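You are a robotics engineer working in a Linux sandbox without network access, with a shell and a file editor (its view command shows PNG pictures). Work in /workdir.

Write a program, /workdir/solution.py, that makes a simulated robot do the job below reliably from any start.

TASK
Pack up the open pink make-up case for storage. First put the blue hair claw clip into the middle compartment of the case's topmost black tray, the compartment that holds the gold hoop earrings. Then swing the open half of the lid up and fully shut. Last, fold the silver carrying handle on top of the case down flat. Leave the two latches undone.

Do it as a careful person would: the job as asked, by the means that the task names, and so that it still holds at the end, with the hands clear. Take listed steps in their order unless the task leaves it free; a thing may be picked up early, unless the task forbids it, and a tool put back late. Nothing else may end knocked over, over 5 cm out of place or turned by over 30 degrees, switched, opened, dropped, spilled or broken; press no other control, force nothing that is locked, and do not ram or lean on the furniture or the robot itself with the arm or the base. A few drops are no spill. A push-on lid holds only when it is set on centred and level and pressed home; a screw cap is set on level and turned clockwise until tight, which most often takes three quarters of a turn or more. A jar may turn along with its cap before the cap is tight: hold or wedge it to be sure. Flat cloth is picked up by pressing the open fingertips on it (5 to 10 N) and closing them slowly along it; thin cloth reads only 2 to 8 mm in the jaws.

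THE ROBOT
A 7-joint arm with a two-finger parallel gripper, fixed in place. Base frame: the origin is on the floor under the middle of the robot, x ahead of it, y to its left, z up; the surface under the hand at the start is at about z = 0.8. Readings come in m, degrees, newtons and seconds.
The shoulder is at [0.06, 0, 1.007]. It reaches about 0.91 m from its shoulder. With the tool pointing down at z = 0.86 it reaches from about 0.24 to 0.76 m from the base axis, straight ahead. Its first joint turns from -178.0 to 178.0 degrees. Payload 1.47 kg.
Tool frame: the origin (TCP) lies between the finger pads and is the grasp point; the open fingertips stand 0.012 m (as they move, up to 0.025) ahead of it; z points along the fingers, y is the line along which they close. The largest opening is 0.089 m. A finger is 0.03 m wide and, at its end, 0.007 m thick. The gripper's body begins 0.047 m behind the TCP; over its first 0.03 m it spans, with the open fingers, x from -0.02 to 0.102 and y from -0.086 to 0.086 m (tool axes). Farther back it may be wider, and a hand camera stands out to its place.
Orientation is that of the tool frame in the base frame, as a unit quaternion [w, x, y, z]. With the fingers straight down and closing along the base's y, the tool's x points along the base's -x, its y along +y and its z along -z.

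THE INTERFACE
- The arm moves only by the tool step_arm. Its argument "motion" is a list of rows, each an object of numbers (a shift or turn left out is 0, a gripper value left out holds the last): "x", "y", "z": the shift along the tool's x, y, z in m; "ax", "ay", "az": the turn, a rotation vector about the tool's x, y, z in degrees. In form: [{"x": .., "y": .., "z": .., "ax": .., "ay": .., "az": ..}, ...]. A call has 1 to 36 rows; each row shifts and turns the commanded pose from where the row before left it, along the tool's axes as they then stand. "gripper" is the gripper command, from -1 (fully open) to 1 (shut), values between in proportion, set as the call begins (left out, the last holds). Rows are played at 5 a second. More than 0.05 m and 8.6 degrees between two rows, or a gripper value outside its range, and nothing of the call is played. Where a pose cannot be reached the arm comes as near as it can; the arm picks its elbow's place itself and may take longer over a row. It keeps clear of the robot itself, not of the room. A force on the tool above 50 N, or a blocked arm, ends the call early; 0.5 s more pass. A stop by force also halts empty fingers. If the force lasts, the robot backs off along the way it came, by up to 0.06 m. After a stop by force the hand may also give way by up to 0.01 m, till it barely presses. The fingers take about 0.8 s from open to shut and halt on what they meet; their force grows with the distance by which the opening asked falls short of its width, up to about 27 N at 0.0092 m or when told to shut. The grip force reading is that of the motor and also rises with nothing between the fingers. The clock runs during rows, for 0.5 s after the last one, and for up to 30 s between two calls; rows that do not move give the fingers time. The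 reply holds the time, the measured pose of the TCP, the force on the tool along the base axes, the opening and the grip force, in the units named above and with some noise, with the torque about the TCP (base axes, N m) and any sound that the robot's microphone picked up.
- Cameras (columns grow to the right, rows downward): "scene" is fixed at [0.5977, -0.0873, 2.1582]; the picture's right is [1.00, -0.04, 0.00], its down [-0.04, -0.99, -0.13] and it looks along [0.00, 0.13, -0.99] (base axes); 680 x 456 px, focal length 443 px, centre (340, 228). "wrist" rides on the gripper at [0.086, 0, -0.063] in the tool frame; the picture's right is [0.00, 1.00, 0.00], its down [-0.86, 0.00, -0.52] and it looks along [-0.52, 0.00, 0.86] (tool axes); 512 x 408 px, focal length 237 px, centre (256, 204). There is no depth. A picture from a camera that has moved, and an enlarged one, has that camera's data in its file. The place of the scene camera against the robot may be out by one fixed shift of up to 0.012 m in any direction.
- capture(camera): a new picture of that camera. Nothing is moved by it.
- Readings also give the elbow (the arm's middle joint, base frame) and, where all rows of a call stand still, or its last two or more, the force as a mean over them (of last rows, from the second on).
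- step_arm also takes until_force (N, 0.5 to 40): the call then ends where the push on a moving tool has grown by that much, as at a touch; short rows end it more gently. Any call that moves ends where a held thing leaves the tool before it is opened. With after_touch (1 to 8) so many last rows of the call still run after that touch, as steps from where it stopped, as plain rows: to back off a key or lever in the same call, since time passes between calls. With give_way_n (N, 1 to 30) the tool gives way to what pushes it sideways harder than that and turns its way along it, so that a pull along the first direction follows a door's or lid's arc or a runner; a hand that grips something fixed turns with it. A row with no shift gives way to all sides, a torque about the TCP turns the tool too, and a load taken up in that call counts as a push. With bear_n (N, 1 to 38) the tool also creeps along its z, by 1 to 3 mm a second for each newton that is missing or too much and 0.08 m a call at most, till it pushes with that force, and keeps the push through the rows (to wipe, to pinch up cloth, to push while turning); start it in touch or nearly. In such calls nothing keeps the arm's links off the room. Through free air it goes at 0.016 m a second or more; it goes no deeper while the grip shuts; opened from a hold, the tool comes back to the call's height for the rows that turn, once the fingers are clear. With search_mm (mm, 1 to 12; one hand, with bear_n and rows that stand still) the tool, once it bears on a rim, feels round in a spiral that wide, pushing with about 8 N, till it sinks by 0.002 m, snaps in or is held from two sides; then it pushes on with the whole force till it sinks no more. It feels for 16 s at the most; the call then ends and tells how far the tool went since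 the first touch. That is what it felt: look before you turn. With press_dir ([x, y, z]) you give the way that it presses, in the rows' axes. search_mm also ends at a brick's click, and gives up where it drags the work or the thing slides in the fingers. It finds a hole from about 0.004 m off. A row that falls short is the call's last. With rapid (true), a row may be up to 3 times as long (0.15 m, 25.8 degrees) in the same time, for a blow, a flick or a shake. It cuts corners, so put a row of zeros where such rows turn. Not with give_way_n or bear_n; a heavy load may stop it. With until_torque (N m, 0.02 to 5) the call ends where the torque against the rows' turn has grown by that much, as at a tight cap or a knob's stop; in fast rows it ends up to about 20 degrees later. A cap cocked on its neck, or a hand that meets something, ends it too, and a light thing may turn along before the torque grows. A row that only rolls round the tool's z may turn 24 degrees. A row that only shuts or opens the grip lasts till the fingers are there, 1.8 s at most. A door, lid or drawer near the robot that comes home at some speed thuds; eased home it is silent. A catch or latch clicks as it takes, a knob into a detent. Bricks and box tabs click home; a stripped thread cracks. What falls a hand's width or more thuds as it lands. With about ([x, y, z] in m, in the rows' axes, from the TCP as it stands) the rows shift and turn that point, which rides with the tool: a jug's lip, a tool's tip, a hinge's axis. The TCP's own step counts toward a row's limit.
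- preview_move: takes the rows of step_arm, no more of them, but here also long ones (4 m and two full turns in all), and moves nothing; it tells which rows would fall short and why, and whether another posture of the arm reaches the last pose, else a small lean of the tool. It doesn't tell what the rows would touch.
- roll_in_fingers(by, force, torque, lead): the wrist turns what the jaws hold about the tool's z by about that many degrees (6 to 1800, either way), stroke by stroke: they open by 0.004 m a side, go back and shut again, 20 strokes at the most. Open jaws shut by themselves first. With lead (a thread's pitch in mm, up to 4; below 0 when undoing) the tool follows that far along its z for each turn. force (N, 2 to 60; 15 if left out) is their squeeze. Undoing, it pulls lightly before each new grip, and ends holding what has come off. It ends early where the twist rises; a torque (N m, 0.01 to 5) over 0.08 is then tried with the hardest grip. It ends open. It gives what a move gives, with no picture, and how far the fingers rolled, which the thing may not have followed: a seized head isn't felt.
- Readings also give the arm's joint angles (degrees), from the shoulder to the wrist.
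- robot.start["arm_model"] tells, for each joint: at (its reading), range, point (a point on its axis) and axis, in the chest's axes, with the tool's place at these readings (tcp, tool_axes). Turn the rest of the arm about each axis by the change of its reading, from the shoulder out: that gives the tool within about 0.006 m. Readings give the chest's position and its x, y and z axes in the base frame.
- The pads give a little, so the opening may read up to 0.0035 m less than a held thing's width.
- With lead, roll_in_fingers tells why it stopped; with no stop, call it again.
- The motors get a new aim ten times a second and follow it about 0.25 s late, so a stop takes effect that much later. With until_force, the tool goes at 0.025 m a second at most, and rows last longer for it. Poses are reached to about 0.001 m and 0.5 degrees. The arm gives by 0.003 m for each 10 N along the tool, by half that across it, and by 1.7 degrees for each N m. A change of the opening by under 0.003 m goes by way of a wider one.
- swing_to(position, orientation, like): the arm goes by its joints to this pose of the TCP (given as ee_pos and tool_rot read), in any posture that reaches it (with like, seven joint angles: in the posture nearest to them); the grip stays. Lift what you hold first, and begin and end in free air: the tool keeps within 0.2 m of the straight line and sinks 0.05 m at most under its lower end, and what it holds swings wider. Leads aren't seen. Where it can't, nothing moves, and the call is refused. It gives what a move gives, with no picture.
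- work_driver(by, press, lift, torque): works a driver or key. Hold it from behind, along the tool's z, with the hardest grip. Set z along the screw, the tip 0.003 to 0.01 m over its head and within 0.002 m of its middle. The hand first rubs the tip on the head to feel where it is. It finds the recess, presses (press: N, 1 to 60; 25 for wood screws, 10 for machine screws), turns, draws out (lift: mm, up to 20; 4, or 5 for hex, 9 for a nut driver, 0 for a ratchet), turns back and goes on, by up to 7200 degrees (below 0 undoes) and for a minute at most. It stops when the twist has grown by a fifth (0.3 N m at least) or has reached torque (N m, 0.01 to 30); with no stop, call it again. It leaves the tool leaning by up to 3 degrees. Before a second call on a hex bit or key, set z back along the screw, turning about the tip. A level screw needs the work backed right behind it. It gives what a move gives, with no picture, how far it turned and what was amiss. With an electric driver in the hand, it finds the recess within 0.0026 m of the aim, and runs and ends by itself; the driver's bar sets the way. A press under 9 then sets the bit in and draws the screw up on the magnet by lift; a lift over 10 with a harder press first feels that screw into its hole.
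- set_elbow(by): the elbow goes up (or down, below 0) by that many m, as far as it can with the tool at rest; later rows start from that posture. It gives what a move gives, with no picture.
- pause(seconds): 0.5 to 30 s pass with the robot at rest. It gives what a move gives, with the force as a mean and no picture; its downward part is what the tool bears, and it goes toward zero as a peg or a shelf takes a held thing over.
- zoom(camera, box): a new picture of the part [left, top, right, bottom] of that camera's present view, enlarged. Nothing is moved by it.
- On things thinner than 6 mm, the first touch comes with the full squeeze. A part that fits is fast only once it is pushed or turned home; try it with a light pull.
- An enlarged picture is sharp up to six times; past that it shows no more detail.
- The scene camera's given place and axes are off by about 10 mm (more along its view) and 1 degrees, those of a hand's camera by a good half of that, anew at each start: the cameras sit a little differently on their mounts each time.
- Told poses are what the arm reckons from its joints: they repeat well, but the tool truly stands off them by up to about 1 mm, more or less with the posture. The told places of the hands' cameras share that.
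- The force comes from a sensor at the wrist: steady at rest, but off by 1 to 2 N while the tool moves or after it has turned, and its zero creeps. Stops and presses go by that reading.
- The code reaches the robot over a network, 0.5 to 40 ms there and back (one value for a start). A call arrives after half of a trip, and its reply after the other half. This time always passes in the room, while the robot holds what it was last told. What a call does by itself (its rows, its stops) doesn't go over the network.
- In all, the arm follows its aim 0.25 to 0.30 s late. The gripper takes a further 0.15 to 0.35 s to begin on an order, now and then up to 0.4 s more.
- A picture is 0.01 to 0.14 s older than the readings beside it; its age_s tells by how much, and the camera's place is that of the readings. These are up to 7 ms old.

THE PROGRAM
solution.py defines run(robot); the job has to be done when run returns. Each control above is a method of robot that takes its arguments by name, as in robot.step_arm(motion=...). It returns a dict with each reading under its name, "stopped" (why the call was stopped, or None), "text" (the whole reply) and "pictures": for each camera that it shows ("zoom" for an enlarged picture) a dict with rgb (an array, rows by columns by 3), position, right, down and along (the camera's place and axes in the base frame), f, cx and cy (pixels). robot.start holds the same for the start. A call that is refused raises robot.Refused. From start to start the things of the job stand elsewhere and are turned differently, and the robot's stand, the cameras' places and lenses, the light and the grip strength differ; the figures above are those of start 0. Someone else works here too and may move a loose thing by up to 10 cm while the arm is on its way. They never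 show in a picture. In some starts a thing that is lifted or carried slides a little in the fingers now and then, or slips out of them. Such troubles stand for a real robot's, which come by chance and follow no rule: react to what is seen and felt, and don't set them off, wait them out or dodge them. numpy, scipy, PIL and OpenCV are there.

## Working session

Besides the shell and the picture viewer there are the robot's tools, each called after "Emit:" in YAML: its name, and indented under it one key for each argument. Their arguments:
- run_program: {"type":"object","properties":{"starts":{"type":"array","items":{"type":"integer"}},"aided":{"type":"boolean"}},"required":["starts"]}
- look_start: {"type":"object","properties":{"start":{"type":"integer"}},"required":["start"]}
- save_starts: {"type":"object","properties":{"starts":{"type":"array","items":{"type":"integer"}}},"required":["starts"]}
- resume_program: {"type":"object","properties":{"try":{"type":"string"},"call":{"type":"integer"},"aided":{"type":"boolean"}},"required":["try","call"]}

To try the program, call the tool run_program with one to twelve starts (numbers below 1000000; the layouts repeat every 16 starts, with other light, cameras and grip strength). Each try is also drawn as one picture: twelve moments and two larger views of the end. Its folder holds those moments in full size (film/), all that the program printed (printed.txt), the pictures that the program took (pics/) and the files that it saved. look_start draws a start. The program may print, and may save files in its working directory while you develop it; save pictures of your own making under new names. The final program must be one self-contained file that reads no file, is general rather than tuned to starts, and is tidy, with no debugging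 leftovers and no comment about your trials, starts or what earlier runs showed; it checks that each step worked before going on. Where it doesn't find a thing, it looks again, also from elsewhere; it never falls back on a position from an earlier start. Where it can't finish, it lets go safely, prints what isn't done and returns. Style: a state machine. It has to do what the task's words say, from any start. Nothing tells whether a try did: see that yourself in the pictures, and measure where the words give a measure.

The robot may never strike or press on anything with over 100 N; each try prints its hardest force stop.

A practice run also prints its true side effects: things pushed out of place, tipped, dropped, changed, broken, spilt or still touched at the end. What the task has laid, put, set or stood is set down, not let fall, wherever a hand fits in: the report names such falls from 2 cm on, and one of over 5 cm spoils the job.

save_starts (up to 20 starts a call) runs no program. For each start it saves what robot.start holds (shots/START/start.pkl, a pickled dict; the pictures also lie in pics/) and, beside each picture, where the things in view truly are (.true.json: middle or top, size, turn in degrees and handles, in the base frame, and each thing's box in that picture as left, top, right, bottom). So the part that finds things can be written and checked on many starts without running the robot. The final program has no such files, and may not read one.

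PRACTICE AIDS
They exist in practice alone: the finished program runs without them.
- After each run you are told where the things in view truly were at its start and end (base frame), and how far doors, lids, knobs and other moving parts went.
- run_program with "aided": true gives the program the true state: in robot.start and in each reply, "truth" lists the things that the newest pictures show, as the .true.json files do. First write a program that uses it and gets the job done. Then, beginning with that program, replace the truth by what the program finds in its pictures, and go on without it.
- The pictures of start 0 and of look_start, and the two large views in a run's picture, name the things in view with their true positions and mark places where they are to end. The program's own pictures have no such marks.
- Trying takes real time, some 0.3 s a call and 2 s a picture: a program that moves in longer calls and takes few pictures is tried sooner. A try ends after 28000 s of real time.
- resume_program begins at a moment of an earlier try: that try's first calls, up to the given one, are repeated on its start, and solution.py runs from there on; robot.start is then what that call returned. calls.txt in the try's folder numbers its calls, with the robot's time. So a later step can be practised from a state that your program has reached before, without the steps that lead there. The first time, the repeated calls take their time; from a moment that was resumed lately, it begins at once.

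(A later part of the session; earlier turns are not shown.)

View /tmp/m1.png

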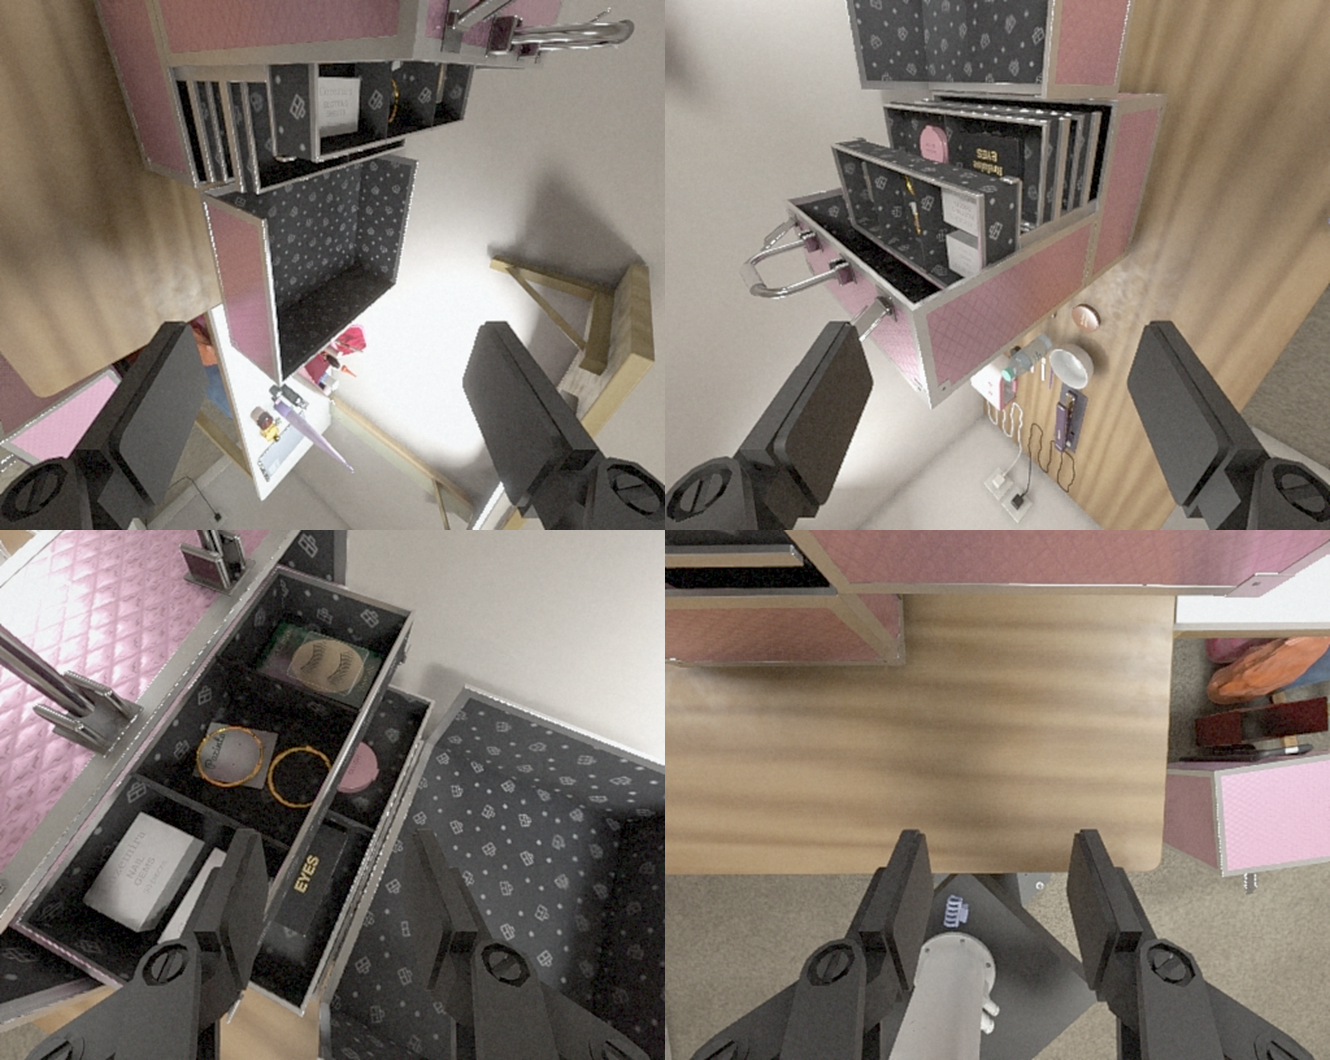

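```bash
cd /workdir && wc -l solution.py && sed -n 1,420p solution.py
```

```text
973 solution.py
"""Packs up the make-up case: clip into the top tray, lid shut, handle folded flat.

Places are given in the case's frame. Its origin is on the desk under the middle of the
case; x runs along the hinges away from the robot, y towards the half of the lid that
carries the handle, z up. Lengths are in metres, angles in degrees.
"""
from collections import Counter, namedtuple
from functools import lru_cache
from itertools import product

import cv2
import numpy as np
from scipy.ndimage import gaussian_filter1d, map_coordinates
from scipy.optimize import least_squares
from scipy.spatial.transform import Rotation

X, Y, Z = np.eye(3)

# The case.
DESK_HEIGHT = 0.8
HALF_LENGTH, HALF_WIDTH = 0.19, 0.137
HINGE = np.array([0, -0.139, 0.158])
LID_OPEN = 92.0
TRAY_FLOOR = 0.321
PIVOT = np.array([0, 0.021, 0.468])
HANDLE_RADIUS, SLEEVE_RADIUS, HANDLE_FLAT = 0.072, 0.008, 88.0

# Obstacles, as opposite corners of boxes.
FIXED_BOXES = [
    ((-0.48, -1.2, -0.1), (0.25, 1.2, 0)),             # desk and what stands beside it
    ((-0.24, 0.27, 0), (0.2, 1.0, 0.1)),               # toiletries beside the case
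    ((-0.19, -0.137, 0), (0.19, 0.137, 0.158)),        # base
    ((-0.185, -0.125, 0.15), (0.185, 0.125, 0.27)),    # lower trays
    ((-0.178, -0.072, 0.27), (0.178, 0.072, 0.321)),   # top tray: floor,
    ((-0.178, -0.075, 0.32), (-0.054, 0.072, 0.37)),   # near compartment,
    ((0.054, -0.075, 0.32), (0.178, 0.072, 0.37)),     # far compartment,
    ((-0.178, -0.075, 0.32), (0.178, -0.067, 0.37)),   # front wall
    ((-0.19, 0, 0.15), (-0.175, 0.137, 0.46)),         # shut half of the lid: ends,
    ((0.175, 0, 0.15), (0.19, 0.137, 0.46)),
    ((-0.19, 0.067, 0.15), (0.19, 0.137, 0.46)),       # side,
    ((-0.19, 0, 0.445), (0.19, 0.137, 0.46)),          # top
    ((-0.158, 0.008, 0.46), (-0.122, 0.065, 0.522)),   # latches
    ((0.122, 0.008, 0.46), (0.158, 0.065, 0.522)),
]
HANDLE_BOX = ((-0.066, 0.01, 0.46), (0.066, 0.032, 0.55))
LID_BOX = ((-0.19, -0.137, 0.158), (0.19, 0, 0.46))

# Where the clip can lie, from the highest down: x range, y range, height.
Surface = namedtuple("Surface", "x y height")
COMPARTMENT = Surface((-0.054, 0.054), (-0.067, 0.067), TRAY_FLOOR)
DESK = Surface((-0.5, -0.1), (-0.42, 0.5), 0.0)
SURFACES = [COMPARTMENT, DESK]
Clip = namedtuple("Clip", "corners centre yaw surface misfit")

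# Corners of the clip as it stands on its teeth: spine, teeth, tips of the teeth, wings.
CLIP = np.array([(a * x, b * y, z) for a in (-1, 1) for b in (-1, 1) for x, y, z in (
    (0.0205, 0.0085, 0.0155), (0.0205, 0.0085, 0.022), (0.018, 0.013, 0.006),
    (0.018, 0.002, 0), (0.0102, 0.0106, 0.032))])
CLIP_RESTS = ((X, 0), (X, 95), (X, 180), (Y, 90))
WOOD_TINT = np.array([-0.59, -0.36])  # log(blue/red), log(blue/green) of the desk in white light

# The robot.
FULL_OPENING = 0.0888
MOST_ROWS = 36
ELBOW_FOLD_LIMIT = 172
EASY_POSTURE = np.array([0, 0, 0, 100, 0, 60, 0])
EASY_RANGE = np.array([130, 85, 110, 70, 130, 100, 165])


class Setback(Exception):
    """A step has not gone as planned."""


# ---------------------------------------------------------------------------- geometry

def turn(axis, degrees):
    return Rotation.from_rotvec(np.radians(degrees) * np.asarray(axis, float)).as_matrix()


def pose(rotation=np.eye(3), position=(0, 0, 0)):
    frame = np.eye(4)
    frame[:3, :3], frame[:3, 3] = rotation, position
    return frame


def place(frame, points):
    return np.asarray(points) @ frame[:3, :3].T + frame[:3, 3]


def shifted(frame, shift):
    return pose(position=shift) @ frame


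def lid_frame(angle):
    rotation = turn(X, angle)
    return pose(rotation, HINGE - rotation @ HINGE)


def aim(heading, tilt, yaw):
    """Fingers down with the camera towards yaw, then tilted to point towards heading."""
    return turn(turn(Z, heading) @ -Y, tilt) @ turn(Z, yaw) @ turn(X, 180)


def stance(x, y, z, heading, tilt, yaw):
    return pose(aim(heading, tilt, yaw), (x, y, z))


def attitude(rotation):
    """The inverse of aim, with heading and tilt joined into one level vector."""
    fingers = rotation[:, 2]
    heading = np.arctan2(fingers[1], fingers[0])
    tilt = np.degrees(np.arccos(np.clip(-fingers[2], -1, 1)))
    camera = aim(np.degrees(heading), tilt, 0).T @ rotation[:, 0]
    yaw = -np.degrees(np.arctan2(camera[1], camera[0]))
    return np.array([tilt * np.cos(heading), tilt * np.sin(heading), yaw])


def line(start, end, step=0.04, winding=0):
    """Poses on the straight way from start to end, one row apart."""
    first = attitude(start[:3, :3])
    change = attitude(end[:3, :3]) - first
    change[2] = (change[2] + 180) % 360 - 180 + 360 * winding
    shift = end[:3, 3] - start[:3, 3]
    sweep = np.hypot(*change[:2]) + abs(change[2])
    count = int(np.ceil(max(1, np.linalg.norm(shift) / step, sweep / min(7, 300 * step))))
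    poses = []
    for share in np.arange(1, count + 1) / count:
        a, b, yaw = first + share * change
        rotation = aim(np.degrees(np.arctan2(b, a)), np.hypot(a, b), yaw)
        poses.append(pose(rotation, start[:3, 3] + share * shift))
    return poses


def polyline(corners, step=0.04):
    return [p for a, b in zip(corners, corners[1:]) for p in line(a, b, step)]


def difference(start, end):
    """Shift and rotation vector from start to end, in the axes of start."""
    local = np.linalg.inv(start) @ end
    return local[:3, 3], Rotation.from_matrix(local[:3, :3]).as_rotvec(degrees=True)


def distance(start, end):
    """How far two poses are apart; ten degrees count as two centimetres."""
    shift, rotation = difference(start, end)
    return np.linalg.norm(shift) + 0.002 * np.linalg.norm(rotation)


def middle(values):
    return (values.min(0) + values.max(0)) / 2


def rows_along(poses):
    return [dict(zip(("x", "y", "z", "ax", "ay", "az"), np.concatenate(difference(a, b)).tolist()))
            for a, b in zip(poses, poses[1:])]


# ---------------------------------------------------------------------------- the robot's shape

def box_points(*ranges):
    axes = [np.linspace(a, b, int(np.ceil((b - a) / 0.01)) + 1) for a, b in ranges]
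    points = np.stack(np.meshgrid(*axes, indexing="ij"), -1)
    outside = np.ones(points.shape[:3], bool)
    outside[1:-1, 1:-1, 1:-1] = False
    return points[outside]


def fingertip(opening):
    """How far the fingertips stand ahead of the TCP."""
    return np.sqrt(0.055 ** 2 - (opening / 2 - 0.009) ** 2) - 0.0299


@lru_cache(maxsize=None)
def hand_points(opening):
    """Points on the fingers, the gripper's body and the camera, in the tool frame."""
    half, tip = opening / 2, fingertip(opening)
    knuckle = [(half + 0.018, tip - 0.043), (half + 0.032, tip - 0.055),
               (min(half + 0.05, 0.086), tip - 0.072), (0.045, -0.095)]
    finger = np.vstack([
        box_points((-0.015, 0.015), (half, half + 0.007), (tip - 0.04, tip)),
        box_points((-0.008, 0.008), (half, half + 0.012), (tip - 0.045, tip - 0.008)),
        box_points((-0.014, 0.014), (half, half + 0.018), (tip - 0.06, tip - 0.04)),
        [(x, y, z) for x in (-0.008, 0.008) for a, b in zip(knuckle, knuckle[1:])
         for y, z in np.linspace(a, b, 4)]])
    parts = [finger, finger * (1, -1, 1),
             box_points((0.072, 0.106), (-0.014, 0.014), (-0.11, -0.055)),
             box_points((-0.059, -0.033), (-0.018, 0.018), (-0.125, -0.087)),
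             np.linspace((0.03, 0, -0.137), (0.08, 0, -0.107), 6)]
    angles = np.radians(np.arange(0, 360, 15))
    ring = np.c_[np.cos(angles), np.sin(angles)]
    for depth in np.linspace(0.047, 0.18, 12):
        a, b, power = (np.interp(depth, (0.047, 0.06, 0.1, 0.15), values) for values in (
            (0.019, 0.022, 0.029, 0.0375), (0.047, 0.051, 0.05, 0.044), (5, 5, 4, 2.5)))
        outline = ring * (a, b) / np.linalg.norm(ring, power, axis=1)[:, None]
        parts.append(np.c_[outline, np.full(len(ring), -depth)])
    return np.vstack(parts)


def gap(points, boxes, radii=0):
    """The least distance from points, or from balls round them, to the boxes."""
    least = np.inf
    for low, high in boxes:
        beyond = np.maximum(np.subtract(low, points), points - high)
        outside = np.linalg.norm(np.maximum(beyond, 0), axis=-1)
        least = min(least, (outside + np.minimum(beyond.max(-1), 0) - radii).min())
    return least


class Arm:
    """Foresees how the joints follow a path of the tool, in the base frame."""

    BALL_RADII = np.array([0.045, 0.045, 0.048, 0.048, 0.04, 0.04, 0.055, 0.055, 0.075])

    def __init__(self, start):
        model = start["arm_model"]
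        chest = pose(np.transpose(start["chest axes"]), start["chest position"])
        self.zero = np.radians(model["at"])
        self.low, self.high = np.radians(np.transpose(model["range"]) + [[3], [-3]])
        self.high[3] = min(self.high[3], np.radians(ELBOW_FOLD_LIMIT))
        self.points = place(chest, model["point"])
        self.axes = np.array(model["axis"]) @ chest[:3, :3].T
        self.axes /= np.linalg.norm(self.axes, axis=1)[:, None]
        tool_axes = Rotation.from_matrix(np.transpose(model["tool_axes"])).as_matrix()
        self.tool = chest @ pose(tool_axes, model["tcp"])

    def forward(self, joints):
        """The tool's pose, and a point on each joint's axis with its direction."""
        turns = Rotation.from_rotvec(self.axes * (joints - self.zero)[:, None]).as_matrix()
        frame, points, axes = np.eye(4), [], []
        for rotation, point, axis in zip(turns, self.points, self.axes):
            frame = frame @ pose(rotation, point - rotation @ point)
            points.append(place(frame, point))
            axes.append(frame[:3, :3] @ axis)
        return frame @ self.tool, np.array(points), np.array(axes)

    def follow(self, joints, path):
        """The joint angles at each pose of the path, or None if one is out of reach."""
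        postures = []
        for goal in path:
            for _ in range(12):
                tool, points, axes = self.forward(joints)
                twist = Rotation.from_matrix(goal[:3, :3] @ tool[:3, :3].T).as_rotvec()
                error = np.r_[goal[:3, 3] - tool[:3, 3], 0.3 * twist]
                if np.linalg.norm(error) < 5e-4:
                    break
                slopes = np.r_[np.cross(axes, tool[:3, 3] - points).T, 0.3 * axes.T]
                step = slopes.T @ np.linalg.solve(slopes @ slopes.T + 2e-4 * np.eye(6), error)
                joints = np.clip(joints + np.clip(step, -0.3, 0.3), self.low, self.high)
            else:
                return None
            postures.append(joints)
        return postures

    def balls(self, joints):
        """Centres of the balls that stand for the wrist, the forearm and the elbow."""
        tool, points, axes = self.forward(joints)
        flange = tool[:3, 3] - np.outer((0.2, 0.25), tool[:3, 2])
        wrist = points[5] - np.outer((0, 0.05), axes[5])
        link = points[5] - 0.065 * axes[5] - np.outer((0.06, 0.12), axes[4])
        forearm = points[5] - np.outer((0.18, 0.26), axes[4])
        return np.vstack([flange, wrist, link, forearm, points[3]])


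# ---------------------------------------------------------------------------- pictures

class View:
    """A picture with its camera."""

    def __init__(self, picture):
        self.told = pose(np.c_[picture["right"], picture["down"], picture["along"]],
                         picture["position"])
        self.focal = picture["f"]
        self.centre = np.array([picture["cx"], picture["cy"]])
        self.rgb = cv2.GaussianBlur(np.asarray(picture["rgb"], np.float32), (0, 0), 0.8)
        self.size = np.array(self.rgb.shape[1::-1])
        red, green, blue = cv2.split(self.rgb)
        self.pink = (red + blue - 2 * green) / (self.rgb.mean(2) + 20)
        self.tint = np.log((blue[..., None] + 4) / (self.rgb[..., :2] + 4))

    def project(self, local):
        """Pixels of points given in the camera's axes, and whether they are in the picture."""
        pixels = self.centre + self.focal * local[..., :2] / np.maximum(local[..., 2:], 1e-3)
        return pixels, (local[..., 2] > 0.04) & ((pixels >= 0) & (pixels < self.size)).all(-1)

    def rays(self, pixels):
        return np.c_[(pixels - self.centre) / self.focal, np.ones(len(pixels))]


def sample(image, pixels):
    columns, rows = np.moveaxis(pixels - 0.5, -1, 0)
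    return map_coordinates(image, [rows, columns], order=1, cval=np.nan)


def panels(lid_angle):
    """Corners of the pink panels on the top and the near end, anticlockwise from outside."""
    end, top = -0.1893, 0.457
    half = np.array([
        [(-0.1764, 0.013, top), (0.1764, 0.013, top), (0.1764, 0.124, top), (-0.1764, 0.124, top)],
        [(end, 0.013, 0.1715), (end, 0.013, 0.445), (end, 0.1235, 0.445), (end, 0.1235, 0.1715)]])
    base = [[(end, -0.12, 0.0165), (end, -0.12, 0.14), (end, 0.12, 0.14), (end, 0.12, 0.0165)]]
    return np.concatenate([half, base, place(lid_frame(lid_angle), half[:, ::-1] * (1, -1, 1))])


def panel_edges(lid_angle, count=14):
    """Points on the panels' edges, with the outward direction and the panel's normal."""
    corners = panels(lid_angle)
    sides = np.roll(corners, -1, 1) - corners
    points = corners[:, :, None] + sides[:, :, None] * np.linspace(0.1, 0.9, count)[:, None]
    sides /= np.linalg.norm(sides, axis=-1, keepdims=True)
    normals = np.cross(sides, np.roll(sides, -1, 1))
    outward = np.cross(sides, normals)
    return [points.reshape(-1, 3)] + [np.repeat(v.reshape(-1, 3), count, 0)
                                      for v in (outward, normals)]


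def search_case(views, lid_angle):
    """The x, y and yaw at which the case best explains the pink in the views."""
    edges, outward, normals = panel_edges(lid_angle, 4)
    points = np.vstack([edges - 0.03 * outward, edges + 0.014 * outward])
    normals = np.vstack([normals, normals])
    signs = np.repeat((1, -1), len(edges))
    maps = [cv2.GaussianBlur(np.clip((v.pink - np.median(v.pink)) / 0.3, 0, 1), (0, 0), 2)
            for v in views]

    def best_of(xs, ys, yaws):
        origins = np.array(list(product(xs, ys, [DESK_HEIGHT])))
        scores = np.zeros((len(yaws), len(origins)))
        for score, yaw in zip(scores, yaws):
            spots = origins[:, None] + points @ turn(Z, yaw).T
            for view, pink in zip(views, maps):
                local = place(np.linalg.inv(view.told), spots)
                pixels, seen = view.project(local)
                facing = normals @ turn(Z, yaw).T @ view.told[:3, :3]
                seen &= (local * facing).sum(-1) < -0.2 * np.linalg.norm(local, axis=-1)
                columns, rows = np.moveaxis(np.where(seen[..., None], pixels, 0).astype(int), -1, 0)
                score += (seen * signs * (pink[rows, columns] - 0.3)).sum(1)
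        turned, moved = np.unravel_index(scores.argmax(), scores.shape)
        return *origins[moved, :2], yaws[turned]

    x, y, yaw = best_of(np.arange(0.35, 0.95, 0.025), np.arange(-0.6, 0.6, 0.025),
                        np.arange(-90, 91, 6))
    near = np.linspace(-1, 1, 11)
    return best_of(x + 0.04 * near, y + 0.04 * near, yaw + 8 * near)


class Scene:
    """What is known of the case and of how the wrist camera sits on its mount."""

    # How far each value may be off: x, y, z, yaw, lid angle, mount shift, mount turn.
    FIRST_SPREAD = np.array([0.05, 0.05, 0.01, 5, 1] + [0.003] * 3 + [0.4] * 3)
    LATER_SPREAD = np.array([0.01, 0.01, 1e-5, 0.5, 10] + [1e-5] * 3 + [1e-3] * 3)

    def __init__(self, values):
        self.values = np.array(values, float)
        self.case = pose(turn(Z, values[3]), values[:3])
        self.lid_angle = values[4]
        self.mount = pose(turn(values[8:], 1), values[5:8])

    def with_lid(self, angle):
        return Scene(np.r_[self.values[:4], angle, self.values[5:]])

    def camera(self, view):
        return np.linalg.inv(self.case) @ view.told @ self.mount

    def project(self, view, points):
        return view.project(place(np.linalg.inv(self.camera(view)), points))

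    def on_level(self, view, pixels, height):
        """Where the rays through the pixels meet the level plane at that height."""
        camera = self.camera(view)
        rays = view.rays(np.atleast_2d(pixels)) @ camera[:3, :3].T
        return camera[:3, 3] + rays * (height - camera[2, 3]) / np.minimum(rays[:, 2:], -1e-6)

    def find_edges(self, view, reach):
        """Looks across each expected edge for the place where the pink ends."""
        points, outward, normals = panel_edges(self.lid_angle)
        pixels, seen = self.project(view, points)
        sight = self.camera(view)[:3, 3] - points
        seen &= (sight * normals).sum(1) > 0.25 * np.linalg.norm(sight, axis=1)
        along = self.project(view, points + 0.001 * np.cross(normals, outward))[0] - pixels
        across = along[:, ::-1] * (-1, 1) / (np.linalg.norm(along, axis=1)[:, None] + 1e-9)
        offsets = np.arange(-reach - 3, reach + 3.1, 0.25)
        profiles = sample(view.pink, pixels[:, None] + offsets[:, None] * across[:, None])
        fall = np.nan_to_num(-4 * gaussian_filter1d(profiles, 4, order=1)[:, 12:-12])
        best = fall.argmax(1)
        seen &= (fall.max(1) > 0.035) & (best > 0) & (best < fall.shape[1] - 1)
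        found = pixels + offsets[12:-12][best, None] * across
        return np.flatnonzero(seen), found[seen], across[seen]

    def fitted(self, views, spread, reaches=(24, 12, 6, 4)):
        """The scene that best fits the panels' edges, and the count of hits on each panel."""
        scene = self

        def misses(values):
            trial = Scene(values)
            points = panel_edges(trial.lid_angle)[0]
            return np.concatenate([((trial.project(view, points[index])[0] - found) * across).sum(1)
                                   for view, (index, found, across) in zip(views, edges)])

        for reach in reaches:
            edges = [scene.find_edges(view, reach) for view in views]
            scene = Scene(least_squares(
                lambda v: np.r_[np.arctan(misses(v) * 4 / reach), (v - self.values) / spread],
                scene.values, x_scale=spread, max_nfev=15).x)
        hits = np.concatenate([edge[0] for edge in edges])[np.abs(misses(scene.values)) < 1.2]
        each = len(panel_edges(0)[0]) // len(panels(0))
        return scene, np.bincount(hits // each, minlength=len(panels(0)))


def white_balance(scene, view):
    """The tint that something grey has in this camera, judged by the desk."""
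    spots = np.array(list(product(np.linspace(-0.45, -0.24, 20), np.linspace(-0.3, 0.3, 40), [0])))
    pixels, seen = scene.project(view, spots)
    if seen.sum() < 200:
        raise Setback("too little of the desk is in view")
    columns, rows = pixels[seen].astype(int).T
    return np.percentile(view.tint[rows, columns], 30, axis=0) - WOOD_TINT
```

```bash
cd /workdir && sed -n 420,973p solution.py
```

```text
def blue_patches(view, grey, join):
    """The pixels of each blue patch, largest first; bits up to join pixels apart are one."""
    tint = cv2.GaussianBlur(view.tint, (0, 0), 0.5 + join / 8) - grey
    blue = (tint.min(-1) > 0.07) & (view.rgb[..., 2] > 25)
    merged = cv2.morphologyEx(blue.astype(np.uint8), cv2.MORPH_CLOSE, np.ones((join, join)))
    _, labels, stats, _ = cv2.connectedComponentsWithStats(merged)
    areas = stats[1:, cv2.CC_STAT_AREA]
    return [np.argwhere(labels == 1 + i)[:, ::-1] + 0.5 for i in np.argsort(-areas)[:20]
            if areas[i] > 20]


def fit_clip(scene, view, pixels, surface):
    """The way of lying on the surface in which the clip best matches a patch's outline."""
    level = surface.height + 0.016
    angles = np.radians(np.arange(0, 360, 15))
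    directions = np.c_[np.cos(angles), np.sin(angles)]
    extent = (scene.on_level(view, pixels, level)[:, :2] @ directions.T).max(0)
    eye = scene.camera(view)[:3, 3]
    fits = []
    for (axis, tip), yaw in product(CLIP_RESTS, range(0, 360, 3)):
        corners = CLIP @ (turn(Z, yaw) @ turn(axis, tip)).T
        corners[:, 2] += surface.height - corners[:, 2].min()
        for _ in range(3):
            shadow = eye + (corners - eye) * (level - eye[2]) / (corners[:, 2:] - eye[2])
            miss = extent - (shadow[:, :2] @ directions.T).max(0)
            corners[:, :2] += 2 * miss @ directions / len(directions)
        misfit = np.sqrt(np.mean((miss - miss.mean() / 2) ** 2)) + (0.0003 if tip else 0)
        fits.append(Clip(corners, middle(corners), yaw, surface, misfit))
    return min(fits, key=lambda fit: fit.misfit)


def surface_under(scene, view, pixel):
    """The surface on which a clip seen at this pixel lies, and its place there."""
    for surface in SURFACES:
        spot = scene.on_level(view, pixel, surface.height + 0.016)[0]
        if surface.x[0] < spot[0] < surface.x[1] and surface.y[0] < spot[1] < surface.y[1]:
            return surface, spot
    return None, None


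def sleeve(angle):
    """The middle of the handle's grip, when it is folded by that angle."""
    return PIVOT + HANDLE_RADIUS * turn(X, -angle) @ Z


def handle_angle(scene, view):
    """The handle's angle, from where its grey grip hides the pink top; 0 if it does not."""
    def pink_at(angle):
        points = sleeve(angle) + np.outer(np.linspace(-0.02, 0.02, 9), X)
        return np.nan_to_num(sample(view.pink, scene.project(view, points)[0])).mean()

    angles = np.arange(50, HANDLE_FLAT + 14, 0.5)
    pink = np.array([pink_at(angle) for angle in angles])
    hidden = angles[pink < middle(pink)]
    return np.median(hidden) if np.ptp(pink) > 0.6 * pink.max() > 0 else 0


# ---------------------------------------------------------------------------- ways for the hand

def grasps(clip):
    """Ways to take hold of the clip from above or aslant, the simplest first."""
    options = []
    for quarter, skew, pitch, roll in product(range(4), (0, -15, 15), (0, -20, 20, -40, 40),
                                              (0, -15, 15)):
        lengthwise = quarter % 2
        yaw = clip.yaw + 90 * quarter + skew
        rotation = aim(0, 0, yaw) @ turn(Y, pitch) @ turn(X, roll)
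        width = np.ptp(clip.corners @ rotation[:, 1])
        opening = width + 0.024
        tips = np.array([(x, side * (w / 2 + 0.007), fingertip(w))
                         for w in (width, opening) for x in (-0.015, 0.015) for side in (-1, 1)])
        # The clip stands out on the camera's side, so that it lands before the fingers do.
        position = clip.centre - (0.004 if lengthwise else 0.008) * rotation[:, 0]
        lowest = clip.surface.height + (0.009 if lengthwise and not pitch else 0.004)
        sink = lowest - position[2] - (tips @ rotation[2]).min()
        position = position + sink / rotation[2, 2] * rotation[:, 2]
        roll_to_come = abs((yaw + 60 + 180) % 360 - 180)
        cost = 30 * lengthwise + abs(skew) + abs(pitch) + 1.5 * abs(roll) + roll_to_come / 30
        options.append((cost, pose(rotation, position), opening))
    return [option[1:] for option in sorted(options, key=lambda option: option[0])]


def way_into_tray(tilt):
    """Past the shut half of the lid and down under its top, with the camera underneath."""
    return [stance(x, y, TRAY_FLOOR + z, heading, tilt + more, heading + 180)
            for x, y, z, heading, more in (
                (-0.28, -0.08, 0.14, 50, 8), (-0.01, -0.07, 0.125, 52, 8),
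                (-0.005, -0.045, 0.1, 56, 7), (-0.001, -0.028, 0.08, 58, 4),
                (0.002, -0.02, 0.062, 58, 0), (0.006, -0.016, 0.047, 58, 0))]


def behind_lid(heading, angle, spacing=0.0):
    """The pose in which the shut fingers lie against the lid's outer side, at its near end."""
    heading, tilt = (np.interp(angle, (0, LID_OPEN), ends) for ends in ((12, heading), (70, 85)))
    rotation = aim(heading, tilt, heading)
    frame = lid_frame(angle)
    outward = frame[:3, :3] @ -Y
    position = place(frame, (0.004 - HALF_LENGTH, -HALF_WIDTH, HINGE[2] + 0.255))
    points = hand_points(0.0) @ rotation.T
    thickness = -(points[points[:, 0] > -0.005] @ outward).min()
    return pose(rotation, position + (thickness + spacing) * outward)


def way_round_lid(heading, start):
    ready = behind_lid(heading, start, 0.02)
    angles = np.linspace(start, min(start, 4), max(0, int(start / 3)) + 2)
    return [shifted(ready, -0.06 * X), ready] + [behind_lid(heading, angle) for angle in angles]


def behind_handle(heading, dip, angle, spacing=0.0):
    """The pose in which the edge of the shut fingertips lies across the handle's grip."""
    lean = turn(X, -np.interp(angle, (0, HANDLE_FLAT), (20, dip)))
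    rotation = lean @ aim(heading, 90, heading)
    contact = sleeve(angle) - (SLEEVE_RADIUS + spacing) * lean @ Y
    return pose(rotation, contact - rotation @ (0, -0.007, fingertip(0.0)))


def way_round_handle(heading, dip):
    return [behind_handle(heading, dip, 0, 0.04)] + [
        behind_handle(heading, dip, angle) for angle in np.linspace(0, HANDLE_FLAT - 10, 21)]


def exits(frame):
    """Ways from a pose out into free air: none, straight up, back and up."""
    x, _, z = frame[:3, 3]
    back = shifted(frame, min(0, -0.3 - x) * X)
    return [[], [shifted(frame, max(0.05, 0.45 - z) * Z)],
            [back, shifted(back, max(0.05, 0.55 - z) * Z)]]


def routes(start, goal):
    """Paths from start to goal: plain ones, then wide ones that lead the elbow another way."""
    for out, back in product(exits(start), exits(goal)):
        out, back = [start] + out, back[::-1] + [goal]
        crossings = [line(out[-1], back[0], winding=winding) for winding in (0, -1, 1)]
        for crossing in sorted(crossings, key=len)[:2]:
            yield polyline(out) + crossing + polyline(back)
    dice = np.random.default_rng(0)
    for _ in range(40):
        spots = dice.uniform([(-0.3, -0.4, 0.5, 0), (-0.42, -0.6, 0.25, 0)],
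                             [(-0.1, 0.1, 0.56, 40), (-0.26, 0.1, 0.5, 40)])
        yield polyline([start] + [stance(x, y, z, 0, tilt, attitude(end[:3, :3])[2])
                                  for (x, y, z, tilt), end in zip(spots, (start, goal))] + [goal])


MEASURING_VIEWS = [stance(-0.33, -0.08, 0.52, 0, 50, 90), stance(-0.3, -0.06, 0.58, 0, 62, 0),
                   stance(-0.33, -0.08, 0.5, 0, 45, -90)]
END_VIEWS = [stance(-0.31, -0.12, 0.48, 0, 58, 0), stance(-0.3, -0.06, 0.58, 0, 62, 0)]
TOP_VIEWS = [stance(-0.12, -0.06, 0.58, 40, 65, 40), stance(-0.2, -0.04, 0.6, 25, 70, 25)]
DESK_VIEW = stance(-0.35, 0, 0.4, 0, 15, 0)
TRAY_VIEW = stance(-0.08, -0.11, 0.48, 25, 50, 25)
OTHER_VIEWS = [stance(-0.35, -0.25, 0.3, 0, 25, 0), stance(-0.35, 0.25, 0.3, 0, 15, 0),
               stance(-0.12, -0.27, 0.5, 0, 40, 0), stance(-0.2, -0.2, 0.56, 35, 50, 35)]


# ---------------------------------------------------------------------------- the job

class Job:
    """The state machine: each state does one step, checks it and names the next state."""

    MOST_VISITS = 8

    def __init__(self, robot):
        self.robot = robot
        self.reading = robot.start
        self.arm = Arm(robot.start)
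        self.scene = Scene([0, 0, 0, 0, LID_OPEN] + [0] * 6)
        self.case_known = False
        self.grey = None
        self.clip = self.grasp = self.held = None
        self.lookouts = [DESK_VIEW, TRAY_VIEW]
        self.trail = []
        self.visits = Counter()
        self.done = dict.fromkeys(("clip stowed", "lid shut", "handle folded"), False)

    def run(self):
        state = self.survey
        while state and self.visits[state] < self.MOST_VISITS:
            self.visits[state] += 1
            print("STATE", state.__name__, self.reading["time"], np.round(self.reading["joint angles"]).tolist())
            try:
                state = state()
            except (Setback, self.robot.Refused) as trouble:
                print(f"{state.__name__}: {trouble}")
                self.attempt(self.withdraw)
                state = self.next_step()
        self.attempt(self.put_back)
        self.attempt(self.park)
        left = [step for step, done in self.done.items() if not done]
        print("Not done: " + ", ".join(left) if left else "The case is packed.")

    def attempt(self, action):
        try:
            action()
        except (Setback, self.robot.Refused) as trouble:
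            print(f"{action.__name__}: {trouble}")

    def next_step(self):
        if not self.case_known:
            return self.survey
        if not self.done["clip stowed"]:
            return self.stow_clip if self.holding() else self.seek_clip
        if not self.done["lid shut"]:
            return self.check_lid
        return None if self.done["handle folded"] else self.check_handle

    # ---- states

    def survey(self):
        """Finds the case roughly, turning the hand to either side if need be."""
        views = [self.look("scene"), self.look()]
        self.scene = Scene(np.r_[0, 0, 0, 0, self.scene.values[4:]])
        here = self.tool
        self.move([pose(here[:3, :3], (0.27, 0.6 * here[1, 3], DESK_HEIGHT + 0.53))])
        views += [self.look("scene"), self.look()]
        for swing in (0, 35, -70):
            if swing:
                self.move([pose(turn(Z, swing)) @ self.tool])
                views += [self.look("scene"), self.look()]
            x, y, yaw = search_case(views, self.scene.lid_angle)
            guess = Scene(np.r_[x, y, DESK_HEIGHT, yaw, self.scene.values[4:]])
            scene, hits = guess.fitted(views[1::2], Scene.FIRST_SPREAD)
            print("survey", hits)
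            if hits.sum() >= 60:
                self.scene, self.views, self.trail = scene, views[1::2], []
                return self.measure
        raise Setback("the case is not in view")

    def measure(self):
        """Fits the case and the camera's mounting to views with the hand rolled round."""
        for viewpoint in MEASURING_VIEWS:
            self.travel(viewpoint)
            self.views.append(self.look())
        start = Scene(np.r_[self.scene.values[:5], np.zeros(6)])
        self.scene, hits = start.fitted(self.views, Scene.FIRST_SPREAD)
        print("measure", self.scene.values.round(4).tolist(), hits)
        if hits.sum() < 200:
            raise Setback("the pictures of the case do not agree")
        self.grey = np.median([white_balance(self.scene, view) for view in self.views[:2]], axis=0)
        self.case_known = True
        return self.next_step()

    def seek_clip(self):
        """Looks from one place after another; a clip in the compartment is the step done."""
        self.held = None
        self.grip(0.05)
        for viewpoint in self.lookouts + OTHER_VIEWS:
            if not self.travel(viewpoint, needed=False):
                continue
            self.clip = self.find_clip(self.look())
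            if self.clip is None:
                continue
            if self.clip.surface is not COMPARTMENT:
                return self.reach_clip
            self.done["clip stowed"] = True
            return self.check_lid
        raise Setback("the clip is not in view")

    def reach_clip(self):
        """Brings the open fingers over the clip and sees whether it still lies there."""
        for most_strain, (grasp, opening) in product((3.5, np.inf), grasps(self.clip)):
            way = [grasp @ pose(position=-0.07 * Z), shifted(grasp, 0.01 * Z)]
            if self.enter(way, opening, 0.008, most_strain=most_strain):
                break
        else:
            raise Setback("there is no room to take hold of the clip")
        self.grip(opening)
        before, self.clip = self.clip, self.find_clip(self.look())
        if self.clip is None:
            self.lookouts = [DESK_VIEW, TRAY_VIEW]
            return self.seek_clip
        shift = (self.clip.centre - before.centre) * (1, 1, 0)
        twist = (self.clip.yaw - before.yaw + 90) % 180 - 90
        if np.linalg.norm(shift) > 0.005 or abs(twist) > 9:
            return self.reach_clip
        self.grasp = shifted(grasp, shift)
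        return self.pick_clip

    def pick_clip(self):
        above = self.grasp @ pose(position=-0.07 * Z)
        self.lookouts = [DESK_VIEW, TRAY_VIEW]
        self.move([above])
        if not self.go(line(above, self.grasp, 0.004), until_force=5):
            if distance(self.tool, self.grasp) > 0.008:
                raise Setback("the fingers met something on the way down")
            self.move([self.tool @ pose(position=-0.003 * Z)])
        self.grip(0)
        self.held = place(np.linalg.inv(self.tool), self.clip.corners)
        print("grip", self.opening)
        if not self.holding():
            self.grip(0.05)
            raise Setback("the fingers closed on nothing")
        self.move([above], 0.015)
        self.trail = []
        if not self.holding():
            raise Setback("the clip slipped out")
        return self.stow_clip

    def stow_clip(self):
        """Lowers the clip into the middle compartment till it touches, and lets go."""
        ways = (way_into_tray(tilt) for tilt in (41, 44, 47, 50))
        way = self.enter_first(ways, self.opening, 0.003, "the tray")
        self.confirm_case()
        self.lookouts = [TRAY_VIEW, DESK_VIEW]
        self.move(way[1:2], 0.03)
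        self.move(way[2:-1], 0.01, until_force=6)
        lowest = (np.vstack([hand_points(round(self.opening, 3)), self.held]) @ way[-1][2, :3]).min()
        touch = shifted(way[-1], (TRAY_FLOOR - lowest - way[-1][2, 3]) * Z)
        self.go(polyline([self.tool, way[-1], shifted(way[-1], -0.022 * Z)], 0.0015), until_force=2.5)
        print("touch", (self.tool[:3, 3] - touch[:3, 3]).round(4), bool(self.reading["stopped"]), self.reading["force"])
        if not self.holding():
            raise Setback("the clip slipped out")
        if self.tool[2, 3] > touch[2, 3] + 0.018:
            raise Setback("the hand met something above the tray's floor")
        self.grip(self.opening + 0.012)
        self.held = None
        self.move(way[-2:1:-1], 0.01)
        self.move([shifted(way[1], -0.02 * Y)], 0.02)
        self.trail = []
        return self.seek_clip

    def check_lid(self):
        for viewpoint in END_VIEWS:
            if not self.travel(viewpoint, needed=False):
                continue
            view = self.look()
            fits = [self.scene.with_lid(angle).fitted([view], Scene.LATER_SPREAD, (12, 6, 4))
                    for angle in (0, 6, 12, 18, 24, 30, LID_OPEN)]
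            scene, hits = max(fits, key=lambda fit: fit[1].sum())
            print("lid", scene.values[:5].round(4), hits)
            if hits[:3].sum() >= 25 and hits[3:].sum() >= 20:
                self.scene = scene
                self.done["lid shut"] = scene.lid_angle < 0.8
                return self.check_handle if self.done["lid shut"] else self.shut_lid
        self.case_known = False
        raise Setback("the lid is not where it was expected")

    def shut_lid(self):
        """Lifts the lid round its hinge on the shut fingers and eases it home."""
        self.grip(0)
        ways = (way_round_lid(heading, self.scene.lid_angle) for heading in (30, 38, 20, 5))
        way = self.enter_first(ways, 0.0, 0.008, "the lid", touching="lid")
        self.move(way[1:], 0.015, until_force=15)
        print("swept", self.reading["force"])
        shut = behind_lid(0, 0)
        self.go(line(self.tool, shifted(shut, 0.012 * Y), 0.001), until_force=4)
        print("home", (self.tool - shut)[:3, 3].round(4), bool(self.reading["stopped"]), self.reading["force"])
        away = shifted(shut, -0.035 * Y)
        self.move([away, shifted(away, -0.06 * X)], 0.015)
        self.scene, self.trail = self.scene.with_lid(0), []
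        return self.check_lid

    def check_handle(self):
        for viewpoint in TOP_VIEWS:
            if self.travel(viewpoint, needed=False):
                angle = handle_angle(self.scene, self.zoom(self.look(), sleeve(70), 0.09))
                print("handle", angle)
                self.done["handle folded"] = angle > HANDLE_FLAT - 5
                return None if self.done["handle folded"] else self.fold_handle
        raise Setback("the handle cannot be looked at")

    def fold_handle(self):
        """Leads the handle's grip round its pivot with the fingertips and presses it down."""
        self.grip(0)
        for angles in ((45, 70), (45, 60), (35, 60), (35, 50), (25, 50)):
            way = way_round_handle(*angles)
            if self.enter(way, 0.0, 0.006, touching="handle"):
                break
        else:
            raise Setback("the handle is out of reach")
        self.move(way[1:], 0.005, until_force=15)
        print("swept", angles, self.reading["force"])
        flat = behind_handle(*angles, HANDLE_FLAT)
        self.go(polyline([self.tool, flat, shifted(flat, -0.008 * Z)], 0.001), until_force=4)
        print("home", (self.tool - flat)[:3, 3].round(4), bool(self.reading["stopped"]), self.reading["force"])
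        self.move([shifted(flat, 0.02 * Z), shifted(flat, (-0.04, -0.06, 0.07))], 0.015)
        self.trail = []
        return self.check_handle

    # ---- endings

    def withdraw(self):
        """Backs out the way the hand came, as far as the last place in free air."""
        way, self.trail = self.trail[::-1], []
        if way:
            self.go(polyline([self.tool] + way))
        self.trail = []

    def put_back(self):
        """Sets a clip that is still in the hand down on the desk."""
        if not self.holding():
            return
        above = stance(-0.33, self.clip.centre[1].clip(-0.2, 0.2), 0.08, 0, 0, -90)
        self.travel(above)
        self.go(line(above, shifted(above, -0.06 * Z), 0.002), until_force=3)
        self.grip(self.opening + 0.02)
        self.held = None
        self.move([above])

    def park(self):
        if self.case_known:
            self.travel(stance(-0.33, -0.08, 0.56, 0, 45, 0))

    # ---- looking

    def look(self, camera="wrist"):
        return View(self.robot.capture(camera=camera)["pictures"][camera])

    def scale(self, view, spot):
        """Pixels to the metre at that spot."""
        return view.focal / place(np.linalg.inv(self.scene.camera(view)), spot)[2]

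    def zoom(self, view, spot, reach):
        """An enlarged picture that shows at least that far round the spot."""
        half = view.size / view.size[1] * np.clip(reach * self.scale(view, spot), 34, 200)
        centre = np.clip(self.scene.project(view, spot)[0], half, view.size - half)
        box = np.r_[centre - half, centre + half].astype(int).tolist()
        return View(self.robot.zoom(camera="wrist", box=box)["pictures"]["zoom"])

    def find_clip(self, view):
        """The clip, if a blue patch in the view has its size and outline."""
        for patch in blue_patches(view, self.grey, 5):
            surface, spot = surface_under(self.scene, view, patch.mean(0))
            if surface is None or not 1e-4 < len(patch) / self.scale(view, spot) ** 2 < 25e-4:
                continue
            close = self.zoom(view, spot, 0.04)
            join = int(0.006 * self.scale(close, spot))
            for outline in blue_patches(close, self.grey, join)[:2]:
                clip = fit_clip(self.scene, close, outline, surface)
                print("clip", clip.centre.round(4), clip.yaw, round(clip.misfit * 1000, 2))
                if clip.misfit < 0.003:
                    return clip
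        return None

    def confirm_case(self):
        scene, hits = self.scene.fitted([self.look()], Scene.LATER_SPREAD, (12, 6, 4))
        print("confirm", (scene.values - self.scene.values)[:5].round(4), hits)
        if hits.sum() < 12 or distance(scene.case, self.scene.case) > 0.008:
            self.case_known = False
            raise Setback("the case is no longer where it was")

    # ---- moving

    @property
    def tool(self):
        w, x, y, z = self.reading["tool_rot"]
        measured = pose(Rotation.from_quat((x, y, z, w)).as_matrix(), self.reading["ee_pos"])
        return np.linalg.inv(self.scene.case) @ measured

    @property
    def opening(self):
        return float(np.clip(self.reading["gripper_width"], 0, FULL_OPENING))

    def holding(self):
        return self.held is not None and self.opening > 0.008

    def grip(self, opening):
        command = float(np.clip(1 - 2 * opening / FULL_OPENING, -1, 1))
        self.reading = self.robot.step_arm(motion=[{}] * 7, gripper=command)

    def go(self, path, **options):
        """Plays the path and tells whether the hand came to its end."""
        self.trail = self.trail or [self.tool]
        for first in range(0, len(path), MOST_ROWS):
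            part = path[first:first + MOST_ROWS]
            self.reading = self.robot.step_arm(motion=rows_along([self.tool] + part), **options)
            apart = [distance(self.tool, goal) for goal in part]
            self.trail += part[:np.argmin(apart)]
            if self.reading["stopped"] or apart[-1] > 0.008:
                return False
        return True

    def move(self, corners, step=0.04, **options):
        if not self.go(polyline([self.tool] + corners, step), **options):
            raise Setback(self.reading["stopped"] or "the arm fell short")

    def room(self, points, radii=0, touching=None):
        """The least distance to the obstacles, other than the one that is to be touched."""
        least = gap(points, FIXED_BOXES + ([] if touching == "handle" else [HANDLE_BOX]), radii)
        if touching == "lid":
            return least
        on_lid = place(lid_frame(-self.scene.lid_angle), points)
        return min(least, gap(on_lid, [LID_BOX], radii))

    def hand_room(self, path, opening, touching=None):
        points = hand_points(round(opening, 3))
        if self.holding():
            points = np.vstack([points, self.held])
        return self.room(np.vstack([place(frame, points) for frame in path]), 0, touching)

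    def strain(self, path, touching):
        """How near the joints come to their limits; infinite if the arm cannot go that way."""
        joints = np.radians(self.reading["joint angles"])
        postures = self.arm.follow(joints, [self.scene.case @ frame for frame in path])
        if postures is None:
            return np.inf
        balls = place(np.linalg.inv(self.scene.case), [self.arm.balls(q) for q in postures])
        if self.room(balls, Arm.BALL_RADII, touching) < 0.005:
            return np.inf
        loads = (((np.degrees(postures) - EASY_POSTURE) / EASY_RANGE) ** 6).sum(1)
        return loads[len(loads) // 3:].max() + loads[-1] + len(path) / 200

    def route(self, goal, opening, onward, touching, most_strain):
        """The easiest free path to the goal from which the arm can go onward, or None."""
        wanted = min(0.025, self.hand_room([self.tool, goal], opening) - 0.003)
        best, least = None, most_strain
        for count, path in enumerate(routes(self.tool, goal)):
            strain = self.strain(path + onward, touching)
            if strain < least and self.hand_room(path, opening) >= wanted:
                best, least = path, strain
            if least < 1.5 + count / 25:
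                break
        self.last_strain = least
        return best

    def enter(self, way, opening, margin, touching=None, most_strain=np.inf):
        """Goes to the start of the way, if the hand can then follow it with that margin."""
        onward = polyline(way)
        if self.hand_room(way + polyline(way, 0.01), opening, touching) < margin:
            return False
        path = self.route(way[0], max(opening, self.opening), onward, touching, most_strain)
        if path is None or self.falls_short(path + onward):
            return False
        self.trail = []
        if not self.go(path + path[-1:]):
            self.trail = self.trail[-2:]
            raise Setback(self.reading["stopped"] or "the arm fell short")
        self.trail = []
        return True

    def falls_short(self, path):
        """Asks the robot, which alone knows where it would meet itself."""
        picked = path[::-int(np.ceil(len(path) / MOST_ROWS))][::-1]
        reply = self.robot.preview_move(motion=rows_along([self.tool] + picked))
        if "would fall short" in reply:
            print("PREVIEW", reply["text"][:400])
        return "would fall short" in reply

    def enter_first(self, ways, opening, margin, aim_name, touching=None):
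        for way in ways:
            if self.enter(way, opening, margin, touching):
                return way
        raise Setback(f"{aim_name} is out of reach")

    def travel(self, goal, needed=True):
        arrived = self.enter([goal], self.opening, 0.015)
        if needed and not arrived:
            raise Setback("there is no free way")
        return arrived


def run(robot):
    Job(robot).run()
```

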